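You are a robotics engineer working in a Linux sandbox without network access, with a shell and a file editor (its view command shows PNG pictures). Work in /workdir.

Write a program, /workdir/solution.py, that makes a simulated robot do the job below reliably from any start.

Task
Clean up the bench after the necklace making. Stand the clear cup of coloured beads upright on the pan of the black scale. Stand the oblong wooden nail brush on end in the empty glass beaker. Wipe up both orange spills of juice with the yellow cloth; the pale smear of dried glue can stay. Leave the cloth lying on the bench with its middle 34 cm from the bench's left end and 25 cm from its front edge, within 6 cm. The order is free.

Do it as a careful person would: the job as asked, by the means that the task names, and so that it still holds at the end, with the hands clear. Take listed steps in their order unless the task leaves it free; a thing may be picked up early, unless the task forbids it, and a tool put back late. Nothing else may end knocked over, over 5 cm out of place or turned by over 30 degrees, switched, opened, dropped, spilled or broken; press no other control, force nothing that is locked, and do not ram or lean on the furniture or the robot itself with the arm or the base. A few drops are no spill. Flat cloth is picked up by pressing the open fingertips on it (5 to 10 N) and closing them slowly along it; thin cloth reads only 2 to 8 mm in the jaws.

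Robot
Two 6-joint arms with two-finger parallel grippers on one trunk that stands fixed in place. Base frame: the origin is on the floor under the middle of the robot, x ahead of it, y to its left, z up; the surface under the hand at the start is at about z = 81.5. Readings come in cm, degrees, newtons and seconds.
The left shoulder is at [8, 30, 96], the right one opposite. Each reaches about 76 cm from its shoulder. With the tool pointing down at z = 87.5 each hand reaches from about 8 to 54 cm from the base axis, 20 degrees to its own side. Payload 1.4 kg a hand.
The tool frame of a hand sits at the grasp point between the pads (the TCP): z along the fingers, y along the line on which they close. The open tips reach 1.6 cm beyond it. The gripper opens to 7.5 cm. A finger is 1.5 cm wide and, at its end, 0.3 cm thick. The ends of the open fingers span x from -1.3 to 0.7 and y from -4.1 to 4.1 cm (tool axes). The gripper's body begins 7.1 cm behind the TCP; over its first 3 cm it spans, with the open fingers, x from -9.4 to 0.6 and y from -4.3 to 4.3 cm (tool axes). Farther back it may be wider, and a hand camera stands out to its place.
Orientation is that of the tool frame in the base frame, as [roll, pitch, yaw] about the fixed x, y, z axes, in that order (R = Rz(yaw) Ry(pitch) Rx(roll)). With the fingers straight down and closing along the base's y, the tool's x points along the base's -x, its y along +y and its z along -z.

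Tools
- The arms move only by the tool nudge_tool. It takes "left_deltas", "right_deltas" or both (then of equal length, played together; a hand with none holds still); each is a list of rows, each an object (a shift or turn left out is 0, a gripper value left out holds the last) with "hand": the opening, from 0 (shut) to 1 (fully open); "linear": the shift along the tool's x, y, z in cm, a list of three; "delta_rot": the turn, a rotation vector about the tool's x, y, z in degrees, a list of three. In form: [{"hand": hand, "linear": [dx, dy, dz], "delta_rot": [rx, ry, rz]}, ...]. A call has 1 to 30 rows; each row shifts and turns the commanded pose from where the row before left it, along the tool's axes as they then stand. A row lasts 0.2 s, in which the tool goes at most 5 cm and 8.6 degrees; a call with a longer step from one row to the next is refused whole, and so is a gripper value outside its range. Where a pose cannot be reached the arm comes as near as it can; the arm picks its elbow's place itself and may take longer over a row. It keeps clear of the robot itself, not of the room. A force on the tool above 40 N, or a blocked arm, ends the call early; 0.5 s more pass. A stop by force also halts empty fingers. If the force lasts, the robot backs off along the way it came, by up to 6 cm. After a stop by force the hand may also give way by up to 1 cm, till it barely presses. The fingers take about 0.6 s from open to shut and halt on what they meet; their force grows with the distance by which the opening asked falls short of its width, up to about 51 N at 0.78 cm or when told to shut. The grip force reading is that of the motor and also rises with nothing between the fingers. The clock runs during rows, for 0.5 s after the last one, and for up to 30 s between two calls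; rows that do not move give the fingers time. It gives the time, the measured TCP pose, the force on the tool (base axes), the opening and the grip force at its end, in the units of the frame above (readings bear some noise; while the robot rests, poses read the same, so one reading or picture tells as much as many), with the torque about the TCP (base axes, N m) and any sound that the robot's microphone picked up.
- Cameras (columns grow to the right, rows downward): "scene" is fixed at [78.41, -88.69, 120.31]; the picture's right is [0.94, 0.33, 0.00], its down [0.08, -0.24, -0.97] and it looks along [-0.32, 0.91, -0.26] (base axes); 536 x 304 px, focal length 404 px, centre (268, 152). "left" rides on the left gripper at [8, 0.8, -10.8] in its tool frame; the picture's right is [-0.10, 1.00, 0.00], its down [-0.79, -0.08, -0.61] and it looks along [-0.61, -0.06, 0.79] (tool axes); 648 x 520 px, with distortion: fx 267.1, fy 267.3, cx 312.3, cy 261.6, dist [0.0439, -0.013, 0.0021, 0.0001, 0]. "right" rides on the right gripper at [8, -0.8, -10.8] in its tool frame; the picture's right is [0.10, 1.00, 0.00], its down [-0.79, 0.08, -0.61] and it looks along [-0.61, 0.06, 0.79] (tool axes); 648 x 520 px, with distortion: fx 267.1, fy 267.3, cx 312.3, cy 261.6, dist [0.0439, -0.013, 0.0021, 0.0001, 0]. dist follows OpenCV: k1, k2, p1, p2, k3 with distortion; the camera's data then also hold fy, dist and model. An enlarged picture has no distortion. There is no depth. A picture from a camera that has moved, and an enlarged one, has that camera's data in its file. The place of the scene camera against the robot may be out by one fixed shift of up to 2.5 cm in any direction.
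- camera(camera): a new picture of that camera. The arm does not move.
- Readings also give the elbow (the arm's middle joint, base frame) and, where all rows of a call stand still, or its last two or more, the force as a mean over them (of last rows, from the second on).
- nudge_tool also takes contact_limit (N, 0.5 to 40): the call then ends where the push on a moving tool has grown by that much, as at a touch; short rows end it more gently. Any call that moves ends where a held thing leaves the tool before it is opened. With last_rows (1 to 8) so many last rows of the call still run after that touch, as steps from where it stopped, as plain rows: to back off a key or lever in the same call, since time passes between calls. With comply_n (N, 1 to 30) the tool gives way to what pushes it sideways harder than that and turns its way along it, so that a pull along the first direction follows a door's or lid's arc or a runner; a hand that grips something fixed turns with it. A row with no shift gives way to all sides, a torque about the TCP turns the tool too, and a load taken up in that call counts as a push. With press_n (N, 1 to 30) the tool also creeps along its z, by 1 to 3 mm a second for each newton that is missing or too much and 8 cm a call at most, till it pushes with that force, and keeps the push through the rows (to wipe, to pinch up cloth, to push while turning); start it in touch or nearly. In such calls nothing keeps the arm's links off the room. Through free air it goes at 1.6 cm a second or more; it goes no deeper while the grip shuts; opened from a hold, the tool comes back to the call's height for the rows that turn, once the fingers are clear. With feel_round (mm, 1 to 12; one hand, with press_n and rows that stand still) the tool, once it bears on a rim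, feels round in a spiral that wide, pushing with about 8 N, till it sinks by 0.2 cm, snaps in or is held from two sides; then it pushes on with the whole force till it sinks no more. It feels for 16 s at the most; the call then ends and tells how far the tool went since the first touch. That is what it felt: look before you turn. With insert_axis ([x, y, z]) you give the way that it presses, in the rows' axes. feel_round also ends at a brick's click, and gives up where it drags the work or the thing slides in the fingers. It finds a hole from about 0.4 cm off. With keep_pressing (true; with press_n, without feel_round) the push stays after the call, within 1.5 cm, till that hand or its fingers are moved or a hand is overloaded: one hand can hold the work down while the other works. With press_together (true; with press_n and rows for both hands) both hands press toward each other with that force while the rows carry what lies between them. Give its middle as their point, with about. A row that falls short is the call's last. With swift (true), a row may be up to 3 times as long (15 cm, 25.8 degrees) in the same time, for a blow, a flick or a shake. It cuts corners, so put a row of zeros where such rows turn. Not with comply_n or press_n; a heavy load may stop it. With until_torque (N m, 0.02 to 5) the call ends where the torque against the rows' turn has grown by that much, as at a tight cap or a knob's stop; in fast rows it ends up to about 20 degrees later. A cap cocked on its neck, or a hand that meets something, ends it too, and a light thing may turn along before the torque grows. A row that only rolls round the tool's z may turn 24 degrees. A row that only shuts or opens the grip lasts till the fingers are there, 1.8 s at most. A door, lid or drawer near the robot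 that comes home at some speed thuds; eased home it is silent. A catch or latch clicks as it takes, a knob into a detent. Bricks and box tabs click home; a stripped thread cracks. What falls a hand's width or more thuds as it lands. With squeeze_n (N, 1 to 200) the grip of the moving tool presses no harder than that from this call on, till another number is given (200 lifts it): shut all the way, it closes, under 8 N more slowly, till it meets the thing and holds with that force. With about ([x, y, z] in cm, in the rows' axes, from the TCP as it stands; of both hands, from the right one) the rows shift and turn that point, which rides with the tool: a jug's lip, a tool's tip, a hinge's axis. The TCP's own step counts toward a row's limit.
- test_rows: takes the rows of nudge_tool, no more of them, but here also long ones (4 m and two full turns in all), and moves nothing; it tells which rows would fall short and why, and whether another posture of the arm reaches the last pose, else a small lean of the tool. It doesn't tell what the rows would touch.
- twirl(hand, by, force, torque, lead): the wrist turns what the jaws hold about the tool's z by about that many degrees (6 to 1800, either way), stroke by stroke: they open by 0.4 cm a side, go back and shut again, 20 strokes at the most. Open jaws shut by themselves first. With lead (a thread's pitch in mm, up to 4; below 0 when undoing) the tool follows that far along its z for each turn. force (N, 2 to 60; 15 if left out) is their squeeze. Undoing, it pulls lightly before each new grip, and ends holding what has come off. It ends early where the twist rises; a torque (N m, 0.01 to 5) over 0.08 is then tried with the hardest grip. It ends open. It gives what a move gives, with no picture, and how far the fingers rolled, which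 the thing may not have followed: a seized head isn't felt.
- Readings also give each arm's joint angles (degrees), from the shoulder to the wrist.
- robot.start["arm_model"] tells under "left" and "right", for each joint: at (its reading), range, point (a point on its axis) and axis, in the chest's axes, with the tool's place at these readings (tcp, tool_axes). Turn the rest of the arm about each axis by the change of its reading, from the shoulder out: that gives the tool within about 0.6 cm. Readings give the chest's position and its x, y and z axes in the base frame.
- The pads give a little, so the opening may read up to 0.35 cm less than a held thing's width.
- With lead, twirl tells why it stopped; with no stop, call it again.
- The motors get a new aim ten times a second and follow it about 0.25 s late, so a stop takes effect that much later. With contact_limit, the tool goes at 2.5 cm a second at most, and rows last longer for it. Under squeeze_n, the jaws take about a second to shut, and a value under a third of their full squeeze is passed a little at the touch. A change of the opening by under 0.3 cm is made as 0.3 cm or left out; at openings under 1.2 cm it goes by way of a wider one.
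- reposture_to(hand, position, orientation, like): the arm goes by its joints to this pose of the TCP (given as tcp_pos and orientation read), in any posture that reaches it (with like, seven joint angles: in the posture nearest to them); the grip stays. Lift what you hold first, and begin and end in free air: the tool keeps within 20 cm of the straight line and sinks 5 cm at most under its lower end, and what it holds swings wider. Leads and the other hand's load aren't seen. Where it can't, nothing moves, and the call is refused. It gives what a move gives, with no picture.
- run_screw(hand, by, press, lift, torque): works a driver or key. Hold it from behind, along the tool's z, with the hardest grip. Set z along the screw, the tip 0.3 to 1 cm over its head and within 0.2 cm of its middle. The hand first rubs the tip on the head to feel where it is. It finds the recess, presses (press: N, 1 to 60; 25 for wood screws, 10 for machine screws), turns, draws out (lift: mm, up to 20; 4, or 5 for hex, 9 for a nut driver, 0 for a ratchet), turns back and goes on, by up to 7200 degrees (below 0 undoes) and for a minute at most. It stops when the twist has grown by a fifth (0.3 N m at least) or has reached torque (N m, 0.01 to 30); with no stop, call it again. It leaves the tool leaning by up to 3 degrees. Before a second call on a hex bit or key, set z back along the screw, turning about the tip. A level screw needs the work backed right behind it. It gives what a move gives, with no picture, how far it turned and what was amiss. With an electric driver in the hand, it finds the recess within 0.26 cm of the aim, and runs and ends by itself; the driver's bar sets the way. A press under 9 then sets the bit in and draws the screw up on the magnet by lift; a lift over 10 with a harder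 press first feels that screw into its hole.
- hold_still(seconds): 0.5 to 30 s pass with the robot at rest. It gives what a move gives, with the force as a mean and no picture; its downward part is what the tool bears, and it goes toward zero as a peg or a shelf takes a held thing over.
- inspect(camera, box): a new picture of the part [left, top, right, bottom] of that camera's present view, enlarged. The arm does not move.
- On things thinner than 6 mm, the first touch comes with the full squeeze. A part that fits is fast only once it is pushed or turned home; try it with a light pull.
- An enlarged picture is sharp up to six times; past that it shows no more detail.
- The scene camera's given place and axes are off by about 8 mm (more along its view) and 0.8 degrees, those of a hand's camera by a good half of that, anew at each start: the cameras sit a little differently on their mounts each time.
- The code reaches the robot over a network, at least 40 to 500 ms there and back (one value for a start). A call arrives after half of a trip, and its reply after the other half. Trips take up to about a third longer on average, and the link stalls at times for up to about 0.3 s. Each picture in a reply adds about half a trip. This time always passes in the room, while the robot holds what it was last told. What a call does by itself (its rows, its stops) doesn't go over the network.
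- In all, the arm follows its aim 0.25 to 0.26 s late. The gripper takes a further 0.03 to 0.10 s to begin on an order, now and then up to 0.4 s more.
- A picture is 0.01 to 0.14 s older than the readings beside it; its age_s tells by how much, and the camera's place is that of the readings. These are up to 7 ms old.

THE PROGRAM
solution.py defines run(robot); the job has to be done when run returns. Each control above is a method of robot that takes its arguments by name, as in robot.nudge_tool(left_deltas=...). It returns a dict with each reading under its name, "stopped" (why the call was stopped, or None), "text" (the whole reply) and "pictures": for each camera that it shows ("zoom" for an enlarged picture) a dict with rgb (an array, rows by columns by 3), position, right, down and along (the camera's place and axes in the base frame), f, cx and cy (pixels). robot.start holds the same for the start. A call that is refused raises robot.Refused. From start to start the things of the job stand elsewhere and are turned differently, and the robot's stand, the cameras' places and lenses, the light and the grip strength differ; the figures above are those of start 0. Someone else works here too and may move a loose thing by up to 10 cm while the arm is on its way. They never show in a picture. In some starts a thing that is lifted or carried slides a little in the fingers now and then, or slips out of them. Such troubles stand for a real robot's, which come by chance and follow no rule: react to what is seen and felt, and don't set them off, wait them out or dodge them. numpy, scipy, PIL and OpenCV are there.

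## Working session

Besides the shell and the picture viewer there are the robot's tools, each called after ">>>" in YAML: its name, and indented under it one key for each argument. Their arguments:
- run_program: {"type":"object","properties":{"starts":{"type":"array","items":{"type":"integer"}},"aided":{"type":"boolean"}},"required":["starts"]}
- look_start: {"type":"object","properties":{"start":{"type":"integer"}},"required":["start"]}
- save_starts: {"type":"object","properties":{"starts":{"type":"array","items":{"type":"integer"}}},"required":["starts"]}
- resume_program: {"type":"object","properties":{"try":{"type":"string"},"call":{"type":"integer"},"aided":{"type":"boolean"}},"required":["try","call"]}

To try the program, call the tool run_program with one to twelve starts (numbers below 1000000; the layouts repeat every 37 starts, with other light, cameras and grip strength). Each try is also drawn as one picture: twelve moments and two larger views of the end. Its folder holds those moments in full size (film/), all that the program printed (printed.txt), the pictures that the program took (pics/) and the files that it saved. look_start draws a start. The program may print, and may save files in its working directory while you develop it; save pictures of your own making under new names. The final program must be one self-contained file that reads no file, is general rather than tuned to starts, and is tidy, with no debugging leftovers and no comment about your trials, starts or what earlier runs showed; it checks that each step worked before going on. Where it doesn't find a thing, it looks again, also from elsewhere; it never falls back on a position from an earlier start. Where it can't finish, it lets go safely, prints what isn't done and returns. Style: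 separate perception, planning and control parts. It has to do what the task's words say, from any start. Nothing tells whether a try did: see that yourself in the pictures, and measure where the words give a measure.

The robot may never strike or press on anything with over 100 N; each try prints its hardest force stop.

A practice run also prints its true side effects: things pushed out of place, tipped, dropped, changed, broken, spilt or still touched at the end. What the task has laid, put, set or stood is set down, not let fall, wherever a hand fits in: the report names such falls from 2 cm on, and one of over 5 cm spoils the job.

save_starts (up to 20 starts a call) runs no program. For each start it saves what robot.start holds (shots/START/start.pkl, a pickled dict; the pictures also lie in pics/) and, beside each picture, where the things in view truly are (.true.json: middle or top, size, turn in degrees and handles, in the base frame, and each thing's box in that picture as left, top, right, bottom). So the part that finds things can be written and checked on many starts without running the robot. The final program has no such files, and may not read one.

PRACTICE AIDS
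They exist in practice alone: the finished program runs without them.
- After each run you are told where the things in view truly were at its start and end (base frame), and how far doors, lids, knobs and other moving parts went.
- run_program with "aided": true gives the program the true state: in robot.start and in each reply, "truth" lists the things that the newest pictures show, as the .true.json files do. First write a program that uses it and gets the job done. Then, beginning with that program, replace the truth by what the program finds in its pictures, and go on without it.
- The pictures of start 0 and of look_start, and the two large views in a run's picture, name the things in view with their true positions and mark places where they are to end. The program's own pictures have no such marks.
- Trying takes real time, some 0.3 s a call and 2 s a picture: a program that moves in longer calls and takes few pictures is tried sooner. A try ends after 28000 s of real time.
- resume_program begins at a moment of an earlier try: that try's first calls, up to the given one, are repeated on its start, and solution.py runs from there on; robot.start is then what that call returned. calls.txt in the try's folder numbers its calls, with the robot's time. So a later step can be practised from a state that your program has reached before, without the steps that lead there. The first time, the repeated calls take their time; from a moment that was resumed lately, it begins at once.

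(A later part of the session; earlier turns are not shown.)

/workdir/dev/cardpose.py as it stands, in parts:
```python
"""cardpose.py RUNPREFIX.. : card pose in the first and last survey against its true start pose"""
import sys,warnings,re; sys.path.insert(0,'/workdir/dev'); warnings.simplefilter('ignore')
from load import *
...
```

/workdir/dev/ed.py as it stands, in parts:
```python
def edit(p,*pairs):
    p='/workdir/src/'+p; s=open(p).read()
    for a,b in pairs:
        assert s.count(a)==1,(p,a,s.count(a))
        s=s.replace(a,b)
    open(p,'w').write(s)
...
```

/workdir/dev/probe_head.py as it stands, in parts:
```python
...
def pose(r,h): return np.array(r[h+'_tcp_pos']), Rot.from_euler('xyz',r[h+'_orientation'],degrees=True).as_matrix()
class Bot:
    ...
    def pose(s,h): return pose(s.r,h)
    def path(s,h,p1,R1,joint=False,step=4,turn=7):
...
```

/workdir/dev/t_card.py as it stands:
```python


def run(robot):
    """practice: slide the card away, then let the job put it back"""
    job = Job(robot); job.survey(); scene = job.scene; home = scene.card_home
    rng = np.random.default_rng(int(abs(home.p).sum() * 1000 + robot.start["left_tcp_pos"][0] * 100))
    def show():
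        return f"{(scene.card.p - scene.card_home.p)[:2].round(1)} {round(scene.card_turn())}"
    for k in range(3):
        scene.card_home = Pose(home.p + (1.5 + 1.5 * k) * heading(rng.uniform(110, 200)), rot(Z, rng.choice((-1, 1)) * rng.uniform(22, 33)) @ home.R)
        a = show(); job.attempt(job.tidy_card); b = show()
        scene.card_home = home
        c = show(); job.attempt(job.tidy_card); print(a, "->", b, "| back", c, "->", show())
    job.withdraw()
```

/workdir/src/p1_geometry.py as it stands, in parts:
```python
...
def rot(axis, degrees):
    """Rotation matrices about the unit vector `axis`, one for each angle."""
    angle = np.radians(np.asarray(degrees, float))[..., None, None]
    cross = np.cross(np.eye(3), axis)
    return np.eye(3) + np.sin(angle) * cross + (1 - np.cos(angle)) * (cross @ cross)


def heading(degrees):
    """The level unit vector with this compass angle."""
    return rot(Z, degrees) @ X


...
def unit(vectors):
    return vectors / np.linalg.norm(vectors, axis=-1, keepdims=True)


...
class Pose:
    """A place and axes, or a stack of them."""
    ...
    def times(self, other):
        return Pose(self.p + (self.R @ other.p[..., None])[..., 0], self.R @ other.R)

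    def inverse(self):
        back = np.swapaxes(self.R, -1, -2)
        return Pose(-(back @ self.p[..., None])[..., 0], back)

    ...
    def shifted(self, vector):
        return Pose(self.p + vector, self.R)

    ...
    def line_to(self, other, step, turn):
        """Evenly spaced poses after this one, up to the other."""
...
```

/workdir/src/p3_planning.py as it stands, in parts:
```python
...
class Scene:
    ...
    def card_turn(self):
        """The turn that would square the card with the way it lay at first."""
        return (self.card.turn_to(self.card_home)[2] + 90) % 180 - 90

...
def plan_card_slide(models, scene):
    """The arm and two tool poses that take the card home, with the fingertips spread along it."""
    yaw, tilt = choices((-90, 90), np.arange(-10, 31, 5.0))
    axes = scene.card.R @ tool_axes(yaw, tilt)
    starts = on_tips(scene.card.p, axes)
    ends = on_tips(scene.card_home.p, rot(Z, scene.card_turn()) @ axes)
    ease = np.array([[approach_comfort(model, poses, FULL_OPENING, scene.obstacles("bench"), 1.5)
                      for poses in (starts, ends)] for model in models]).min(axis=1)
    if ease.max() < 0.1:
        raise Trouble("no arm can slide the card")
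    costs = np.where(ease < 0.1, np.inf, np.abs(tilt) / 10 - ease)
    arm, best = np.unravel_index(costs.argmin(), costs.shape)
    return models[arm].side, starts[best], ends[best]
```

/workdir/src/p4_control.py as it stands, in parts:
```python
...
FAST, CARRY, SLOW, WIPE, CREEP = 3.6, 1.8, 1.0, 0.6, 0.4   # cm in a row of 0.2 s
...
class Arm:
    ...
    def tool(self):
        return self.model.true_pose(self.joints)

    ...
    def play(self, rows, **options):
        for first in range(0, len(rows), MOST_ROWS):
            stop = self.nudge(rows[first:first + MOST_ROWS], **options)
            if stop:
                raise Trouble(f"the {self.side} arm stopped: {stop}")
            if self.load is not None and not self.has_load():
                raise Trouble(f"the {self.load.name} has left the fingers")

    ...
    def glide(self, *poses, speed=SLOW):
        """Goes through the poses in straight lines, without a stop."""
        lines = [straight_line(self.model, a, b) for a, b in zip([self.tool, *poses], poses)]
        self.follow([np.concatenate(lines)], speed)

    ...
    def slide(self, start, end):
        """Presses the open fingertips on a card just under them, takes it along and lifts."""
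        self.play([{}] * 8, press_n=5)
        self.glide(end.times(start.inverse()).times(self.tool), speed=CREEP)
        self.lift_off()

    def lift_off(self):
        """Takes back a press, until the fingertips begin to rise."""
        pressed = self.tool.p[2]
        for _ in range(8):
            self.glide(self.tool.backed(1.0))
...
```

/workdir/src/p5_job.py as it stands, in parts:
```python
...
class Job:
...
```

>>> run_program:
  starts: [14,1,3]

```text
start 14: the program ran to its end; ended at 148 s after 89 calls; force stops 0; side effects: none; picture: runs/043_start14/film.png
truly, at the start (base frame, cm): bead cup middle [42.8, -34.0, 85.8], turned 88.0 degrees; kitchen scale pan top [61.8, -33.0, 83.3], turned -90.0 degrees; nail brush middle [41.7, 22.1, 83.2], turned 10.0 degrees; lab beaker middle [31.6, -20.5, 86.2], turned 88.0 degrees; cleaning cloth middle [56.2, -4.2, 81.6], its own corners [[43.9, 8.4, 81.6], [43.5, -15.5, 81.7], [67.7, -16.2, 81.6], [68.1, 7.7, 81.6]], 100% lying open; long workbench top [56.0, -55.0, 81.5], turned -90.0 degrees; index card middle [32.0, 17.0, 81.6], turned -90.0 degrees; rubber stamp middle [53.0, 20.0, 85.4], turned -90.0 degrees; plywood offcut middle [52.0, -44.0, 81.8], turned -40.0 degrees; ink pad middle [70.0, 16.0, 82.3], turned -90.0 degrees; battery tester middle [57.0, -70.0, 82.9], turned -98.0 degrees; battery tray middle [56.0, -84.0, 82.4], turned -90.0 degrees; rechargeable battery middle [56.0, -84.2, 82.6], turned 0.0 degrees; battery charger middle [66.0, -55.0, 82.9], turned -90.0 degrees; rechargeable battery middle [56.0, -88.2, 82.6], turned 0.0 degrees; kitchen scale middle [60.0, -33.0, 82.4], turned -90.0 degrees
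truly, at the end (base frame, cm): bead cup middle [42.8, -34.0, 85.8], turned 88.0 degrees; kitchen scale pan top [61.8, -33.0, 83.3], turned -90.0 degrees; nail brush middle [41.7, 22.1, 83.2], turned 10.0 degrees; lab beaker middle [31.6, -20.5, 86.2], turned 88.0 degrees; cleaning cloth middle [56.2, -4.2, 81.6], its own corners [[43.9, 8.4, 81.6], [43.5, -15.5, 81.7], [67.7, -16.2, 81.6], [68.1, 7.7, 81.6]], 100% lying open; long workbench top [56.0, -55.0, 81.5], turned -90.0 degrees; plywood offcut middle [52.0, -44.0, 81.8], turned -40.0 degrees; kitchen scale tare button middle [51.4, -38.5, 83.4], slid to -0.0 (shut 0.0, open 0.2); index card middle [29.9, 17.0, 81.6], turned -84.0 degrees
truly, parts that move: charger switch turns from -12 (shut) to 12 (open) degrees: -12 at the start, -12 to -12 on the way, -12 at the end; kitchen scale tare button slides from 0 (shut) to 2 (open) mm: -0 at the start, -0 to -0 on the way, -0 at the end; left spring contact slides from 0 (shut) to 4 (open) mm: -0 at the start, -0 to -0 on the way, -0 at the end; right spring contact slides from 0 (shut) to 4 (open) mm: -0 at the start, -0 to -0 on the way, -0 at the end; tester spring contact slides from 0 (shut) to 4 (open) mm: -0 at the start, -0 to -0 on the way, -0 at the end; test key slides from 0 (shut) to 2 (open) mm: -0 at the start, -0 to -0 on the way, -0 at the end; tools drawer slides from 0 (shut) to 350 (open) mm: 0 at the start, 0 to 0 on the way, 0 at the end
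[1.5 0.1] -30 -> [ 1.5 -0.2] -25 | back [ 0.  -0.2] 4 -> [ 0.  -0.2] 4
[3.  0.1] 31 -> [ 0.8 -0.3] 19 | back [-2.2 -0.6] -8 -> [-2.3 -0.6] -8
[ 2.1 -1.5] 23 -> [ 0.7 -1.2] 21 | back [-3.7 -0.2] -11 -> [-2.  -0.2] -6

start 1: the program ran to its end; ended at 139 s after 79 calls; force stops 0; side effects: none; picture: runs/043_start1/film.png
truly, at the start (base frame, cm): bead cup middle [40.9, 15.2, 85.8], turned -125.0 degrees; kitchen scale pan top [61.8, 7.0, 83.3], turned -90.0 degrees; nail brush middle [45.9, 55.5, 83.2], turned 55.0 degrees; lab beaker middle [24.6, 16.5, 86.2], turned -31.0 degrees; cleaning cloth middle [56.2, 35.8, 81.6], its own corners [[43.9, 48.4, 81.6], [43.5, 24.5, 81.7], [67.7, 23.8, 81.6], [68.1, 47.7, 81.6]], 100% lying open; long workbench top [56.0, -15.0, 81.5], turned -90.0 degrees; tester spring contact middle [52.1, -29.3, 84.1], slid to -0.0 (shut 0.0, open 0.4); battery tester middle [57.0, -30.0, 82.9], turned -98.0 degrees; rechargeable battery middle [56.0, -44.2, 82.6], turned 0.0 degrees; battery tray middle [56.0, -44.0, 82.4], turned -90.0 degrees; rechargeable battery middle [56.0, -48.2, 82.6], turned 0.0 degrees; left spring contact middle [61.1, -13.2, 84.1], slid to -0.0 (shut 0.0, open 0.4); index card middle [32.0, 57.0, 81.6], turned -90.0 degrees; plywood offcut middle [52.0, -4.0, 81.8], turned -40.0 degrees; battery charger middle [66.0, -15.0, 82.9], turned -90.0 degrees; failed print middle [61.0, -53.0, 82.3], turned -90.0 degrees
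truly, at the end (base frame, cm): bead cup middle [40.9, 15.2, 85.8], turned -125.0 degrees; kitchen scale pan top [61.8, 7.0, 83.3], turned -90.0 degrees; nail brush middle [45.9, 55.5, 83.2], turned 55.0 degrees; lab beaker middle [24.6, 16.5, 86.2], turned -31.0 degrees; cleaning cloth middle [56.2, 35.8, 81.6], its own corners [[43.9, 48.4, 81.6], [43.5, 24.5, 81.7], [67.7, 23.8, 81.6], [68.1, 47.7, 81.6]], 100% lying open; long workbench top [56.0, -15.0, 81.5], turned -90.0 degrees; index card middle [30.6, 57.2, 81.6], turned -74.0 degrees; cross screwdriver middle [50.0, -63.0, 83.0], turned -84.0 degrees; rubber stamp middle [53.0, 60.0, 85.4], turned -90.0 degrees; battery tray middle [56.0, -44.0, 82.4], turned -90.0 degrees; tester spring contact middle [52.1, -29.3, 84.1], slid to -0.0 (shut 0.0, open 0.4)
truly, parts that move: tester spring contact slides from 0 (shut) to 4 (open) mm: -0 at the start, -0 to -0 on the way, -0 at the end; left spring contact slides from 0 (shut) to 4 (open) mm: -0 at the start, -0 to -0 on the way, -0 at the end; kitchen scale tare button slides from 0 (shut) to 2 (open) mm: -0 at the start, -0 to -0 on the way, -0 at the end; test key slides from 0 (shut) to 2 (open) mm: -0 at the start, -0 to -0 on the way, -0 at the end; right spring contact slides from 0 (shut) to 4 (open) mm: -0 at the start, -0 to -0 on the way, -0 at the end; tools drawer slides from 0 (shut) to 350 (open) mm: 0 at the start, 0 to 0 on the way, 0 at the end
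[ 0.6 -1.4] 27 -> [ 0.4 -1. ] 21 | back [-0.2  0.4] -5 -> [-0.2  0.4] -5
[ 2.4 -1.2] 17 -> [ 2.4 -1.2] 17 | back [-0.2  0.4] -5 -> [-0.2  0.4] -5
[ 4.2 -0.6] 25 -> [1.5 0.4] 6 | back [-2.9  1.3] -24 -> [-1.6  0.4] -16

start 3: the program ran to its end; ended at 163 s after 90 calls; force stops 0; side effects: none; picture: runs/043_start3/film.png
truly, at the start (base frame, cm): bead cup middle [42.7, -33.3, 85.8], turned 67.0 degrees; kitchen scale pan top [61.8, -33.0, 83.3], turned -90.0 degrees; nail brush middle [42.8, 16.0, 83.2], turned -56.0 degrees; lab beaker middle [28.6, -25.8, 86.2], turned 59.0 degrees; cleaning cloth middle [56.2, -4.2, 81.6], its own corners [[43.9, 8.4, 81.6], [43.5, -15.5, 81.7], [67.7, -16.2, 81.6], [68.1, 7.7, 81.6]], 100% lying open; long workbench top [56.0, -55.0, 81.5], turned -90.0 degrees; kitchen scale tare button middle [51.4, -38.5, 83.4], slid to -0.0 (shut 0.0, open 0.2); kitchen scale middle [60.0, -33.0, 82.4], turned -90.0 degrees; plywood offcut middle [52.0, -44.0, 81.8], turned -40.0 degrees; index card middle [32.0, 17.0, 81.6], turned -90.0 degrees; rubber stamp middle [53.0, 20.0, 85.4], turned -90.0 degrees; plywood offcut middle [73.0, -22.0, 81.8], turned -110.0 degrees; left spring contact middle [61.1, -53.2, 84.1], slid to -0.0 (shut 0.0, open 0.4); right spring contact middle [61.1, -56.8, 84.1], slid to -0.0 (shut 0.0, open 0.4); battery charger middle [66.0, -55.0, 82.9], turned -90.0 degrees; ink pad middle [70.0, 16.0, 82.3], turned -90.0 degrees
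truly, at the end (base frame, cm): bead cup middle [42.7, -33.3, 85.8], turned 67.0 degrees; kitchen scale pan top [61.8, -33.0, 83.3], turned -90.0 degrees; nail brush middle [42.8, 16.0, 83.2], turned -56.0 degrees; lab beaker middle [28.6, -25.8, 86.2], turned 59.0 degrees; cleaning cloth middle [56.2, -4.2, 81.6], its own corners [[43.9, 8.4, 81.6], [43.5, -15.5, 81.7], [67.7, -16.2, 81.6], [68.1, 7.7, 81.6]], 100% lying open; long workbench top [56.0, -55.0, 81.5], turned -90.0 degrees; plywood offcut middle [52.0, -44.0, 81.8], turned -40.0 degrees; kitchen scale tare button middle [51.4, -38.5, 83.4], slid to -0.0 (shut 0.0, open 0.2); index card middle [30.5, 17.4, 81.6], turned -88.0 degrees; battery tester middle [57.0, -70.0, 82.9], turned -98.0 degrees
truly, parts that move: kitchen scale tare button slides from 0 (shut) to 2 (open) mm: -0 at the start, -0 to -0 on the way, -0 at the end; left spring contact slides from 0 (shut) to 4 (open) mm: -0 at the start, -0 to -0 on the way, -0 at the end; right spring contact slides from 0 (shut) to 4 (open) mm: -0 at the start, -0 to -0 on the way, -0 at the end; charger switch turns from -12 (shut) to 12 (open) degrees: -12 at the start, -12 to -12 on the way, -12 at the end; tester spring contact slides from 0 (shut) to 4 (open) mm: -0 at the start, -0 to -0 on the way, -0 at the end; test key slides from 0 (shut) to 2 (open) mm: -0 at the start, -0 to -0 on the way, -0 at the end; tools drawer slides from 0 (shut) to 350 (open) mm: 0 at the start, 0 to 0 on the way, 0 at the end
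[1.5 0. ] -23 -> [1.2 0.2] -15 | back [-0.3  0.1] 8 -> [-0.3  0.1] 8
[2.5 1.1] 31 -> [2.1 0.4] 28 | back [-0.8 -0.6] 5 -> [-0.8 -0.6] 5
[ 2.9 -3.3] 30 -> [ 0.3 -1.2] 21 | back [-3.3  1.5] -4 -> [-1.6  0.4] -2
```

```bash
cd /workdir && python - <<'E'
import sys; sys.path.insert(0,'/workdir/dev')
from ed import *
edit('p4_control.py',('''        """Presses the open fingertips on a card just under them, takes it along and lifts."""
        self.play([{}] * 8, press_n=5)
        self.glide(end.times(start.inverse()).times(self.tool), speed=CREEP)
''','''        """Presses the open fingertips on a card just under them, takes it along and lifts.

        A card turns with the fingers only while it slides, so the way swings from side to side.
        """
        self.play([{}] * 8, press_n=3)
        way = self.tool.line_to(end.times(start.inverse()).times(self.tool), np.inf, 6.0)
        self.glide(*[pose.shifted(3 * (-1) ** k * X) for k, pose in enumerate(way)],
                   way[-1].shifted(1.5 * unit(end.p - start.p)), speed=SLOW)
'''))
E
dev/build.sh dev/t_card.py
```

```text
2211 solution.py
```

>>> run_program:
  starts: [14,1]

```text
start 14: the program ran to its end; ended at 202 s after 106 calls; force stops 0; side effects: none; picture: runs/044_start14/film.png
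truly, at the start (base frame, cm): bead cup middle [42.8, -34.0, 85.8], turned 88.0 degrees; kitchen scale pan top [61.8, -33.0, 83.3], turned -90.0 degrees; nail brush middle [41.7, 22.1, 83.2], turned 10.0 degrees; lab beaker middle [31.6, -20.5, 86.2], turned 88.0 degrees; cleaning cloth middle [56.2, -4.2, 81.6], its own corners [[43.9, 8.4, 81.6], [43.5, -15.5, 81.7], [67.7, -16.2, 81.6], [68.1, 7.7, 81.6]], 100% lying open; long workbench top [56.0, -55.0, 81.5], turned -90.0 degrees; index card middle [32.0, 17.0, 81.6], turned -90.0 degrees; rubber stamp middle [53.0, 20.0, 85.4], turned -90.0 degrees; plywood offcut middle [52.0, -44.0, 81.8], turned -40.0 degrees; ink pad middle [70.0, 16.0, 82.3], turned -90.0 degrees; battery tester middle [57.0, -70.0, 82.9], turned -98.0 degrees; battery tray middle [56.0, -84.0, 82.4], turned -90.0 degrees; rechargeable battery middle [56.0, -84.2, 82.6], turned 0.0 degrees; battery charger middle [66.0, -55.0, 82.9], turned -90.0 degrees; rechargeable battery middle [56.0, -88.2, 82.6], turned 0.0 degrees; kitchen scale middle [60.0, -33.0, 82.4], turned -90.0 degrees
truly, at the end (base frame, cm): bead cup middle [42.8, -34.0, 85.8], turned 88.0 degrees; kitchen scale pan top [61.8, -33.0, 83.3], turned -90.0 degrees; nail brush middle [41.7, 22.1, 83.2], turned 10.0 degrees; lab beaker middle [31.6, -20.5, 86.2], turned 88.0 degrees; cleaning cloth middle [56.2, -4.2, 81.6], its own corners [[43.9, 8.4, 81.6], [43.5, -15.5, 81.7], [67.7, -16.2, 81.6], [68.1, 7.7, 81.6]], 100% lying open; long workbench top [56.0, -55.0, 81.5], turned -90.0 degrees; plywood offcut middle [52.0, -44.0, 81.8], turned -40.0 degrees; index card middle [31.0, 14.8, 81.6], turned -86.0 degrees; battery tester middle [57.0, -70.0, 82.9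], turned -98.0 degrees
truly, parts that move: charger switch turns from -12 (shut) to 12 (open) degrees: -12 at the start, -12 to -12 on the way, -12 at the end; kitchen scale tare button slides from 0 (shut) to 2 (open) mm: -0 at the start, -0 to -0 on the way, -0 at the end; left spring contact slides from 0 (shut) to 4 (open) mm: -0 at the start, -0 to -0 on the way, -0 at the end; right spring contact slides from 0 (shut) to 4 (open) mm: -0 at the start, -0 to -0 on the way, -0 at the end; tester spring contact slides from 0 (shut) to 4 (open) mm: -0 at the start, -0 to -0 on the way, -0 at the end; test key slides from 0 (shut) to 2 (open) mm: -0 at the start, -0 to -0 on the way, -0 at the end; tools drawer slides from 0 (shut) to 350 (open) mm: 0 at the start, 0 to 0 on the way, 0 at the end
[1.5 0.2] 30 -> [-0.4 -0.4] 14 | back [-1.9 -0.6] -16 -> [-1.9 -0.6] -16
[-0.8 -3.4] -45 -> [-0.4  1.1] -19 | back [-1.5  3.9] 9 -> [-0.5 -0.5] 2
[ 3.6 -2.4] 24 -> [-0.3 -0.3] 11 | back [-4.4  1.5] -11 -> [-1.2 -2.4] -4

start 1: the program ran to its end; ended at 224 s after 117 calls; force stops 0; side effects: none; picture: runs/044_start1/film.png
truly, at the start (base frame, cm): bead cup middle [40.9, 15.2, 85.8], turned -125.0 degrees; kitchen scale pan top [61.8, 7.0, 83.3], turned -90.0 degrees; nail brush middle [45.9, 55.5, 83.2], turned 55.0 degrees; lab beaker middle [24.6, 16.5, 86.2], turned -31.0 degrees; cleaning cloth middle [56.2, 35.8, 81.6], its own corners [[43.9, 48.4, 81.6], [43.5, 24.5, 81.7], [67.7, 23.8, 81.6], [68.1, 47.7, 81.6]], 100% lying open; long workbench top [56.0, -15.0, 81.5], turned -90.0 degrees; tester spring contact middle [52.1, -29.3, 84.1], slid to -0.0 (shut 0.0, open 0.4); battery tester middle [57.0, -30.0, 82.9], turned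 -98.0 degrees; rechargeable battery middle [56.0, -44.2, 82.6], turned 0.0 degrees; battery tray middle [56.0, -44.0, 82.4], turned -90.0 degrees; rechargeable battery middle [56.0, -48.2, 82.6], turned 0.0 degrees; left spring contact middle [61.1, -13.2, 84.1], slid to -0.0 (shut 0.0, open 0.4); index card middle [32.0, 57.0, 81.6], turned -90.0 degrees; plywood offcut middle [52.0, -4.0, 81.8], turned -40.0 degrees; battery charger middle [66.0, -15.0, 82.9], turned -90.0 degrees; failed print middle [61.0, -53.0, 82.3], turned -90.0 degrees
truly, at the end (base frame, cm): bead cup middle [40.9, 15.2, 85.8], turned -125.0 degrees; kitchen scale pan top [61.8, 7.0, 83.3], turned -90.0 degrees; nail brush middle [45.9, 55.5, 83.2], turned 55.0 degrees; lab beaker middle [24.6, 16.5, 86.2], turned -31.0 degrees; cleaning cloth middle [56.2, 35.8, 81.6], its own corners [[43.9, 48.4, 81.6], [43.5, 24.5, 81.7], [67.7, 23.8, 81.6], [68.1, 47.7, 81.6]], 100% lying open; long workbench top [56.0, -15.0, 81.5], turned -90.0 degrees; index card middle [32.6, 56.8, 81.6], turned -84.0 degrees; cross screwdriver middle [50.0, -63.0, 83.0], turned -84.0 degrees; rubber stamp middle [53.0, 60.0, 85.4], turned -90.0 degrees; battery tray middle [56.0, -44.0, 82.4], turned -90.0 degrees; tester spring contact middle [52.1, -29.3, 84.1], slid to -0.0 (shut 0.0, open 0.4)
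truly, parts that move: tester spring contact slides from 0 (shut) to 4 (open) mm: -0 at the start, -0 to -0 on the way, -0 at the end; left spring contact slides from 0 (shut) to 4 (open) mm: -0 at the start, -0 to -0 on the way, -0 at the end; kitchen scale tare button slides from 0 (shut) to 2 (open) mm: -0 at the start, -0 to -0 on the way, -0 at the end; test key slides from 0 (shut) to 2 (open) mm: -0 at the start, -0 to -0 on the way, -0 at the end; right spring contact slides from 0 (shut) to 4 (open) mm: -0 at the start, -0 to -0 on the way, -0 at the end; tools drawer slides from 0 (shut) to 350 (open) mm: 0 at the start, 0 to 0 on the way, 0 at the end
[ 1.2 -0.9] -26 -> [-1.5  1.1] -9 | back [-2.7  1.9] 17 -> [ 1.2 -0.1] 9
[4.1 0.6] 35 -> [-0.5  0.3] 15 | back [-3.4 -0.4] -11 -> [-0.1  0.1] -5
[4.3 0.9] 18 -> [-0.4  0.5] 8 | back [-4.9 -0.3] -15 -> [0.5 0.1] -6
```

```bash
cd /workdir && python - <<'E'
import sys; sys.path.insert(0,'/workdir/dev')
from ed import *
edit('p3_planning.py',('''    """The arm and two tool poses that take the card home, with the fingertips spread along it."""
''','''    """The arm and two tool poses that take the card home, with the fingertips spread along it.

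    The card slips under them as they turn, so they turn further than it has to.
    """
'''),("rot(Z, scene.card_turn()) @ axes","rot(Z, 1.5 * scene.card_turn()) @ axes"))
edit('p4_control.py',("np.inf, 6.0)","np.inf, 9.0)"))
E
cat > dev/t_card2.py <<'E'


_perceive, _tidy = Job.perceive, Job.tidy_card
def _perceive2(self, views):
    """practice: a home for the card that is off by about 3 cm and 22 degrees"""
    first = self.scene.card_home is None
    _perceive(self, views); s = self.scene
    if first:
        rng = np.random.default_rng(int(abs(s.card.p).sum() * 1000 + s.cup[0] * 100))
        s.card_home = Pose(s.card.p + 3 * heading(rng.uniform(0, 360)), rot(Z, rng.choice((-22, 22))) @ s.card.R)
    print("survey: card off by", (s.card.p - s.card_home.p)[:2].round(1), round(s.card_turn()))
def _tidy2(self):
    _tidy(self); s = self.scene
    print("tidied: card off by", (s.card.p - s.card_home.p)[:2].round(1), round(s.card_turn()))
Job.perceive, Job.tidy_card = _perceive2, _tidy2
E
dev/build.sh dev/t_card2.py
```

```text
2215 solution.py
```

>>> run_program:
  starts: [14,15,23,1]

```text
start 14: the program ran to its end; ended at 396 s after 201 calls; force stops 0; side effects: none; picture: runs/045_start14/film.png
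truly, at the start (base frame, cm): bead cup middle [42.8, -34.0, 85.8], turned 88.0 degrees; kitchen scale pan top [61.8, -33.0, 83.3], turned -90.0 degrees; nail brush middle [41.7, 22.1, 83.2], turned 10.0 degrees; lab beaker middle [31.6, -20.5, 86.2], turned 88.0 degrees; cleaning cloth middle [56.2, -4.2, 81.6], its own corners [[43.9, 8.4, 81.6], [43.5, -15.5, 81.7], [67.7, -16.2, 81.6], [68.1, 7.7, 81.6]], 100% lying open; long workbench top [56.0, -55.0, 81.5], turned -90.0 degrees; index card middle [32.0, 17.0, 81.6], turned -90.0 degrees; rubber stamp middle [53.0, 20.0, 85.4], turned -90.0 degrees; plywood offcut middle [52.0, -44.0, 81.8], turned -40.0 degrees; ink pad middle [70.0, 16.0, 82.3], turned -90.0 degrees; battery tester middle [57.0, -70.0, 82.9], turned -98.0 degrees; battery tray middle [56.0, -84.0, 82.4], turned -90.0 degrees; rechargeable battery middle [56.0, -84.2, 82.6], turned 0.0 degrees; battery charger middle [66.0, -55.0, 82.9], turned -90.0 degrees; rechargeable battery middle [56.0, -88.2, 82.6], turned 0.0 degrees; kitchen scale middle [60.0, -33.0, 82.4], turned -90.0 degrees
truly, at the end (base frame, cm): bead cup middle [60.5, -33.0, 87.6], turned 66.0 degrees; kitchen scale pan top [61.8, -33.0, 83.3], turned -90.0 degrees; nail brush middle [31.3, -19.8, 86.6], turned 114.0 degrees; lab beaker middle [31.5, -20.5, 86.2], turned 88.0 degrees; cleaning cloth middle [47.0, -3.3, 82.6], its own corners [[43.3, -3.6, 82.8], [41.8, -4.3, 82.2], [48.4, -10.7, 81.6], [41.3, 5.2, 81.6]], 24% lying open; long workbench top [56.0, -55.0, 81.5], turned -90.0 degrees; plywood offcut middle [52.0, -44.0, 81.8], turned -40.0 degrees; kitchen scale tare button middle [51.4, -38.5, 83.4], slid to -0.0 (shut 0.0, open 0.2); index card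 middle [32.0, 13.4, 81.6], turned -71.0 degrees
truly, parts that move: charger switch turns from -12 (shut) to 12 (open) degrees: -12 at the start, -12 to -12 on the way, -12 at the end; kitchen scale tare button slides from 0 (shut) to 2 (open) mm: -0 at the start, -0 to -0 on the way, -0 at the end; left spring contact slides from 0 (shut) to 4 (open) mm: -0 at the start, -0 to -0 on the way, -0 at the end; right spring contact slides from 0 (shut) to 4 (open) mm: -0 at the start, -0 to -0 on the way, -0 at the end; tester spring contact slides from 0 (shut) to 4 (open) mm: -0 at the start, -0 to -0 on the way, -0 at the end; test key slides from 0 (shut) to 2 (open) mm: -0 at the start, -0 to -0 on the way, -0 at the end; tools drawer slides from 0 (shut) to 350 (open) mm: 0 at the start, 0 to 0 on the way, 0 at the end
survey: card off by [-0.6  2.9] 22
Planning anew: the brush has moved.
tidied: card off by [-0.5 -1. ] 3
survey: card off by [-0.7 -0.7] 3

start 15: the program ran to its end; ended at 549 s after 308 calls; force stops 1, the hardest at 40 N; side effects: none; picture: runs/045_start15/film.png
truly, at the start (base frame, cm): bead cup middle [42.8, -35.1, 85.8], turned -179.0 degrees; kitchen scale pan top [61.8, -33.0, 83.3], turned -90.0 degrees; nail brush middle [43.1, 23.2, 83.2], turned 144.0 degrees; lab beaker middle [23.6, -18.3, 86.2], turned 64.0 degrees; cleaning cloth middle [56.2, -4.2, 81.6], its own corners [[43.9, 8.4, 81.6], [43.5, -15.5, 81.7], [67.7, -16.2, 81.6], [68.1, 7.7, 81.6]], 100% lying open; long workbench top [56.0, -55.0, 81.5], turned -90.0 degrees; index card middle [32.0, 17.0, 81.6], turned -90.0 degrees; rubber stamp middle [53.0, 20.0, 85.4], turned -90.0 degrees; plywood offcut middle [52.0, -44.0, 81.8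], turned -40.0 degrees; kitchen scale tare button middle [51.4, -38.5, 83.4], slid to -0.0 (shut 0.0, open 0.2); ink pad middle [70.0, 16.0, 82.3], turned -90.0 degrees; left spring contact middle [61.1, -53.2, 84.1], slid to -0.0 (shut 0.0, open 0.4); battery tray middle [56.0, -84.0, 82.4], turned -90.0 degrees; rechargeable battery middle [56.0, -84.2, 82.6], turned 0.0 degrees; battery charger middle [66.0, -55.0, 82.9], turned -90.0 degrees; kitchen scale middle [60.0, -33.0, 82.4], turned -90.0 degrees
truly, at the end (base frame, cm): bead cup middle [60.8, -32.7, 87.6], turned 174.0 degrees; kitchen scale pan top [61.8, -33.0, 83.3], turned -90.0 degrees; nail brush middle [23.6, -17.7, 86.6], turned -80.0 degrees; lab beaker middle [23.6, -18.2, 86.2], turned 64.0 degrees; cleaning cloth middle [44.1, -2.1, 82.4], its own corners [[39.1, -2.8, 82.3], [39.1, -6.8, 81.9], [47.2, -11.7, 81.6], [44.1, 10.1, 81.6]], 34% lying open; long workbench top [56.0, -55.0, 81.5], turned -90.0 degrees; plywood offcut middle [52.0, -44.0, 81.8], turned -40.0 degrees; kitchen scale tare button middle [51.4, -38.5, 83.4], slid to -0.0 (shut 0.0, open 0.2); index card middle [35.5, 18.6, 81.6], turned -109.0 degrees; left spring contact middle [61.1, -53.2, 84.1], slid to -0.0 (shut 0.0, open 0.4)
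truly, parts that move: kitchen scale tare button slides from 0 (shut) to 2 (open) mm: -0 at the start, -0 to -0 on the way, -0 at the end; left spring contact slides from 0 (shut) to 4 (open) mm: -0 at the start, -0 to -0 on the way, -0 at the end; tester spring contact slides from 0 (shut) to 4 (open) mm: -0 at the start, -0 to -0 on the way, -0 at the end; right spring contact slides from 0 (shut) to 4 (open) mm: -0 at the start, -0 to -0 on the way, -0 at the end; charger switch turns from -12 (shut) to 12 (open) degrees: -12 at the start, -12 to -12 on the way, -12 at the end; test key slides from 0 (shut) to 2 (open) mm: -0 at the start, -0 to -0 on the way, -0 at the end
survey: card off by [-2.8 -1. ] -22
Looking again: the left arm stopped: stopped in row 28 (left hand): the held thing left the tool; the commanded pose is now the measured one.
survey: card off by [-3.  -0.8] -22
Looking again: the beaker is out of this hand's reach.
survey: card off by [-3.  -0.8] -22
Looking again: the left arm stopped: stopped in row 4 (left hand): the force on the tool passed its limit at 40 N (the readings are from after the stop); the commanded pose is now the measured one.
survey: card off by [-2.8 -1. ] -22
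tidied: card off by [0.6 0.4] -3
survey: card off by [0.6 0.6] -4

start 23: the program ran to its end; ended at 404 s after 219 calls; force stops 0; side effects: none; picture: runs/045_start23/film.png
truly, at the start (base frame, cm): bead cup middle [41.1, 1.8, 85.8], turned -106.0 degrees; kitchen scale pan top [66.8, 2.0, 83.3], turned -90.0 degrees; nail brush middle [45.2, 51.7, 83.2], turned 53.0 degrees; lab beaker middle [30.7, 15.0, 86.2], turned 98.0 degrees; cleaning cloth middle [61.2, 30.8, 81.6], its own corners [[48.9, 43.4, 81.6], [48.5, 19.5, 81.7], [72.7, 18.8, 81.6], [73.1, 42.7, 81.6]], 100% lying open; index card middle [37.0, 52.0, 81.6], turned -90.0 degrees; battery tester middle [62.0, -35.0, 82.9], turned -98.0 degrees; plywood offcut middle [57.0, -9.0, 81.8], turned -40.0 degrees; battery tray middle [61.0, -49.0, 82.4], turned -90.0 degrees; rubber stamp middle [58.0, 55.0, 85.4], turned -90.0 degrees; kitchen scale tare button middle [56.4, -3.5, 83.4], slid to -0.0 (shut 0.0, open 0.2); rechargeable battery middle [61.0, -53.2, 82.6], turned 0.0 degrees; tools drawer middle [41.2, 33.0, 55.4], slid to 0.0 (shut 0.0, open 35.0); battery charger middle [71.0, -20.0, 82.9], turned -90.0 degrees; kitchen scale middle [65.0, 2.0, 82.4], turned -90.0 degrees; failed print middle [66.0, -58.0, 82.3], turned -90.0 degrees
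truly, at the end (base frame, cm): bead cup middle [64.0, 0.5, 87.6], turned -165.0 degrees; kitchen scale pan top [66.8, 2.0, 83.3], turned -90.0 degrees; nail brush middle [30.8, 15.2, 86.6], turned 87.0 degrees; lab beaker middle [30.9, 15.2, 86.2], turned 96.0 degrees; cleaning cloth middle [49.9, 33.5, 82.4], its own corners [[45.8, 35.6, 81.6], [44.5, 34.2, 82.7], [53.4, 25.8, 81.6], [49.9, 44.2, 81.6]], 28% lying open; long workbench top [61.0, -20.0, 81.5], turned -90.0 degrees; index card middle [39.7, 53.2, 81.6], turned -71.0 degrees; rubber stamp middle [58.0, 55.0, 85.4], turned -90.0 degrees; cross screwdriver middle [55.0, -68.0, 83.0], turned -84.0 degrees; rechargeable battery middle [61.0, -53.2, 82.6], turned 0.0 degrees; rechargeable battery middle [61.0, -49.2, 82.6], turned 0.0 degrees; battery tray middle [61.0, -49.0, 82.4], turned -90.0 degrees
truly, parts that move: kitchen scale tare button slides from 0 (shut) to 2 (open) mm: -0 at the start, -0 to -0 on the way, -0 at the end; tools drawer slides from 0 (shut) to 350 (open) mm: 0 at the start, 0 to 0 on the way, 0 at the end; tester spring contact slides from 0 (shut) to 4 (open) mm: -0 at the start, -0 to -0 on the way, -0 at the end; right spring contact slides from 0 (shut) to 4 (open) mm: -0 at the start, -0 to -0 on the way, -0 at the end; test key slides from 0 (shut) to 2 (open) mm: -0 at the start, -0 to -0 on the way, -0 at the end; left spring contact slides from 0 (shut) to 4 (open) mm: -0 at the start, -0 to -0 on the way, -0 at the end; charger switch turns from -12 (shut) to 12 (open) degrees: -12 at the start, -12 to -12 on the way, -12 at the end
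survey: card off by [-2.7 -1.3] 22
Looking again: the scale is not under the cup.
survey: card off by [-2.7 -1.3] 22
tidied: card off by [-0.6  0. ] 4
survey: card off by [-0.2  0.2] 3

start 1: the program ran to its end; ended at 417 s after 209 calls; force stops 0; side effects: none; picture: runs/045_start1/film.png
truly, at the start (base frame, cm): bead cup middle [40.9, 15.2, 85.8], turned -125.0 degrees; kitchen scale pan top [61.8, 7.0, 83.3], turned -90.0 degrees; nail brush middle [45.9, 55.5, 83.2], turned 55.0 degrees; lab beaker middle [24.6, 16.5, 86.2], turned -31.0 degrees; cleaning cloth middle [56.2, 35.8, 81.6], its own corners [[43.9, 48.4, 81.6], [43.5, 24.5, 81.7], [67.7, 23.8, 81.6], [68.1, 47.7, 81.6]], 100% lying open; long workbench top [56.0, -15.0, 81.5], turned -90.0 degrees; tester spring contact middle [52.1, -29.3, 84.1], slid to -0.0 (shut 0.0, open 0.4); battery tester middle [57.0, -30.0, 82.9], turned -98.0 degrees; rechargeable battery middle [56.0, -44.2, 82.6], turned 0.0 degrees; battery tray middle [56.0, -44.0, 82.4], turned -90.0 degrees; rechargeable battery middle [56.0, -48.2, 82.6], turned 0.0 degrees; left spring contact middle [61.1, -13.2, 84.1], slid to -0.0 (shut 0.0, open 0.4); index card middle [32.0, 57.0, 81.6], turned -90.0 degrees; plywood offcut middle [52.0, -4.0, 81.8], turned -40.0 degrees; battery charger middle [66.0, -15.0, 82.9], turned -90.0 degrees; failed print middle [61.0, -53.0, 82.3], turned -90.0 degrees
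truly, at the end (base frame, cm): bead cup middle [59.7, 7.7, 87.6], turned -109.0 degrees; kitchen scale pan top [61.8, 7.0, 83.3], turned -90.0 degrees; nail brush middle [24.7, 16.3, 86.6], turned 94.0 degrees; lab beaker middle [24.4, 16.4, 86.2], turned -31.0 degrees; cleaning cloth middle [44.2, 34.6, 82.5], its own corners [[40.6, 36.6, 81.8], [38.9, 35.4, 82.7], [43.6, 26.2, 81.6], [48.0, 43.3, 81.6]], 26% lying open; long workbench top [56.0, -15.0, 81.5], turned -90.0 degrees; index card middle [32.9, 58.9, 81.6], turned -79.0 degrees; cross screwdriver middle [50.0, -63.0, 83.0], turned -84.0 degrees; rubber stamp middle [53.0, 60.0, 85.4], turned -90.0 degrees; battery tray middle [56.0, -44.0, 82.4], turned -90.0 degrees; tester spring contact middle [52.1, -29.3, 84.1], slid to -0.0 (shut 0.0, open 0.4); failed print middle [61.0, -53.0, 82.3], turned -90.0 degrees
truly, parts that move: tester spring contact slides from 0 (shut) to 4 (open) mm: -0 at the start, -0 to -0 on the way, -0 at the end; left spring contact slides from 0 (shut) to 4 (open) mm: -0 at the start, -0 to -0 on the way, -0 at the end; kitchen scale tare button slides from 0 (shut) to 2 (open) mm: -0 at the start, -0 to -0 on the way, -0 at the end; test key slides from 0 (shut) to 2 (open) mm: -0 at the start, -0 to -0 on the way, -0 at the end; right spring contact slides from 0 (shut) to 4 (open) mm: -0 at the start, -0 to -0 on the way, -0 at the end; charger switch turns from -12 (shut) to 12 (open) degrees: -12 at the start, -12 to -12 on the way, -12 at the end; tools drawer slides from 0 (shut) to 350 (open) mm: 0 at the start, 0 to 0 on the way, 0 at the end
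survey: card off by [-2.  -2.3] 22
tidied: card off by [-1.3 -0.1] 10
survey: card off by [-0.8 -0.5] 11
```

```bash
cd /workdir && dev/build.sh && grep -n "practice" solution.py; cat runs/045_start15/printed.txt | cut -c1-120; grep -v "nudge_tool$" runs/045_start15/calls.txt | awk '{printf "%s(%s) ", $1,$2}'; echo; sed -n 200,336p src/p5_job.py
```

```text
2200 solution.py
survey: card off by [-2.8 -1. ] -22
Looking again: the left arm stopped: stopped in row 28 (left hand): the held thing left the tool; the commanded pose is 
survey: card off by [-3.  -0.8] -22
Looking again: the beaker is out of this hand's reach.
survey: card off by [-3.  -0.8] -22
Looking again: the left arm stopped: stopped in row 4 (left hand): the force on the tool passed its limit at 40 N (the r
survey: card off by [-2.8 -1. ] -22
tidied: card off by [0.6 0.4] -3
survey: card off by [0.6 0.6] -4
5(9.0) 7(11.3) 9(13.6) 11(15.8) 13(17.8) 15(20.4) 17(22.5) 19(25.1) 21(28.1) 23(30.4) 25(32.6) 27(34.6) 29(36.7) 31(39.3) 33(41.3) 35(44.0) 39(59.1) 42(62.7) 50(79.8) 54(87.3) 59(99.5) 61(103.5) 72(129.0) 74(131.2) 76(133.5) 78(135.5) 80(137.5) 82(140.2) 84(142.2) 86(144.8) 89(148.9) 91(151.1) 93(153.3) 95(155.6) 97(157.6) 99(160.2) 101(162.3) 103(164.9) 108(181.4) 110(185.0) 114(192.3) 117(201.5) 129(231.0) 131(233.2) 133(235.5) 135(237.7) 137(239.8) 139(242.4) 141(244.4) 143(247.1) 146(251.1) 148(253.3) 150(255.5) 152(257.7) 154(259.8) 156(262.4) 158(264.4) 160(267.0) 165(284.3) 168(289.2) 172(296.4) 175(305.6) 179(310.9) 186(323.4) 189(333.4) 193(344.1) 198(358.7) 216(410.6) 219(419.8) 221(422.5) 229(437.7) 231(439.9) 233(442.2) 235(444.4) 237(446.4) 239(449.1) 241(451.1) 243(453.7) 245(456.1) 247(458.4) 249(460.6) 251(462.6) 253(464.6) 255(467.3) 257(469.3) 259(471.9) 262(481.9) 272(503.3) 276(510.7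) 278(512.9) 280(515.1) 282(517.1) 284(519.2) 286(521.8) 288(523.8) 290(526.4) 293(530.4) 295(532.6) 297(534.8) 299(536.8) 301(538.9) 303(541.5) 305(543.5) 307(546.1) 
            seen = Pose(self.place_of(name), axes).times(plan.held.inverse())
            if moved > 2.0 or np.linalg.norm(grasp.turn_to(seen)) > 12:
                arm.glide(standoff(grasp, plan.approach))
                raise Moved(f"the {name} has moved")
            grasp = seen
        arm.settle(grasp)
        return grasp

    def take(self, name, plan, points, force, widths):
        """Grips a thing and checks by the opening that it is between the fingers."""
        arm = self.use(plan.side)
        home = self.close_in(arm, name, plan).times(plan.held)
        arm.grip(force)
        if not widths[0] < arm.opening < widths[1]:
            arm.open(plan.opening)
            raise Trouble(f"the fingers did not shut on the {name}")
        arm.load = Load(name, points, plan.held, home, arm.opening, min(plan.opening, arm.opening + 2))
        return arm

    def hover(self, arm, place):
        """Carries the load to just above a pose."""
        goal = place.times(arm.load.held.inverse()).shifted(arm.load.hover * Z)
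        arm.carry(goal, self.scene.obstacles(arm.load.name))
        arm.settle(goal, within=0.3)

    def set_down(self, arm):
        """Lowers the hovering load till it bears on what is under it, lets go and draws back."""
        arm.glide(arm.tool.shifted(-(arm.load.hover + 0.5) * Z), speed=CREEP)
        arm.open(arm.load.release, steps=4)
        arm.glide(standoff(arm.tool, APPROACH))

    def put_back(self, arm):
        """Sets the load down where it was taken or, if no way leads there, right under the hand."""
        try:
            self.hover(arm, arm.load.home)
        except Trouble:
            if not arm.has_load():
                raise
            lowest = arm.tool.apply(arm.carried)[:, 2].min()
            arm.glide(arm.tool.shifted((BENCH_Z + arm.load.hover - lowest) * Z))
        self.set_down(arm)

    # ---- the cup

    def cup_to_scale(self):
        scene = self.scene
        self.require("cup", "scale")
        plan = plan_cup(self.models, scene)
        arm = self.take("cup", plan, CUP_POINTS, 15, (0.15, 1.2))
        place = plan.place.times(plan.held)
        self.hover(arm, place)
        view = arm.look()
        foot = view.tool.times(plan.held).p
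        seen = find_cup([view], Grid.around(foot, 8, 0.2), foot[2])
        if seen is None or level_distance(seen, foot) > 2.5:
            raise Trouble("the cup does not hang in the hand as it should")
        if not scale_is_at(view, scene.scale):
            raise Trouble("the scale is not under the cup")
        self.set_down(arm)
        scene.cup = place.p
        self.spot("cup", arm.look())
        if not scene.cup_is_on_pan():
            raise Trouble("the cup is not on the pan")

    # ---- the brush

    def take_brush(self, plan):
        return self.take("brush", plan, BRUSH_POINTS, 50, (BRUSH_WIDTH - 1.2, BRUSH_WIDTH + 0.6))

    def turn_brush(self):
        """Lays the brush down anew, so that it can be taken by one end."""
        plan = plan_brush_turn(self.models, self.scene)
        arm = self.take_brush(plan)
        place = plan.place.times(plan.held)
        self.hover(arm, place)
        self.set_down(arm)
        self.scene.brush = place
        self.spot("brush", arm.look())

    def brush_to_beaker(self):
        scene = self.scene
        self.require("brush", "beaker")
        plan = plan_brush(self.models, scene)
        if plan is None:
            self.turn_brush()
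            plan = plan_brush(self.models, scene)
        if plan is None:
            raise Moved("the brush still lies awkwardly")
        arm = self.take_brush(plan)
        wood = arm.load.home.local(scene.brush.apply(BRUSH_WOOD))
        arm.glide(arm.tool.shifted(4 * Z))
        self.check_brush(arm, wood)
        self.lower_into_beaker(arm, self.bring_over_beaker(arm, wood))
        scene.brush = None
        scene.brush_in_beaker = shows_wood_in([arm.look()], scene.beaker)
        if not scene.brush_in_beaker:
            raise Trouble("the brush does not show in the beaker")

    def check_brush(self, arm, wood):
        """Measures how the brush sits in the hand now. Returns the picture, with the brush blanked."""
        view = arm.look()
        seen = find_held_brush(view, arm.load.held, wood)
        if seen is None:
            raise Trouble("the brush does not sit in the hand as it should")
        arm.load.held = seen
        hide([view], [view.tool.times(seen).apply(BRUSH_BODY)])
        return view

    def bring_over_beaker(self, arm, wood):
        """Carries the brush till it hangs over the beaker's middle. Returns the pose to lower it to."""
        scene, load = self.scene, arm.load
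        for _ in range(ATTEMPTS):
            yaw, lean, score = plan_insertion(arm.model, scene, load.held)
            if score < -0.4:
                raise Trouble("the beaker is out of this hand's reach")
            surroundings = Prism(upright(scene.beaker), scene.beaker[2], BEAKER_RADIUS + 10)
            arm.travel(peek_at_beaker(arm.model, scene.beaker, yaw, lean, load.held),
                       scene.obstacles("brush") + [surroundings], CARRY)
            held = load.held
            moved = self.spot("beaker", self.check_brush(arm, wood))
            if moved > 1.5 or np.linalg.norm(held.turn_to(load.held)) > 8:
                continue
            held = load.held
            place = hanging_in_beaker(scene.beaker, yaw, lean, held)
            arm.glide(hover_over_beaker(place, held, BRUSH_LENGTH + 1.5), speed=CARRY)
            arm.settle(hover_over_beaker(place, held))
            view = self.check_brush(arm, wood)
            lower_ends = [pose.apply(-BRUSH_LENGTH / 2 * X) for pose in (held, load.held)]
            if beaker_is_at(view, scene.beaker) and np.linalg.norm(np.subtract(*lower_ends)) < 0.7:
                load.held = held
                return place
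        raise Trouble("the brush does not come to rest over the beaker")

    def lower_into_beaker(self, arm, place):
        held = arm.load.held
        try:
            for height in (BRUSH_LENGTH - 3.5, 1.5):
```

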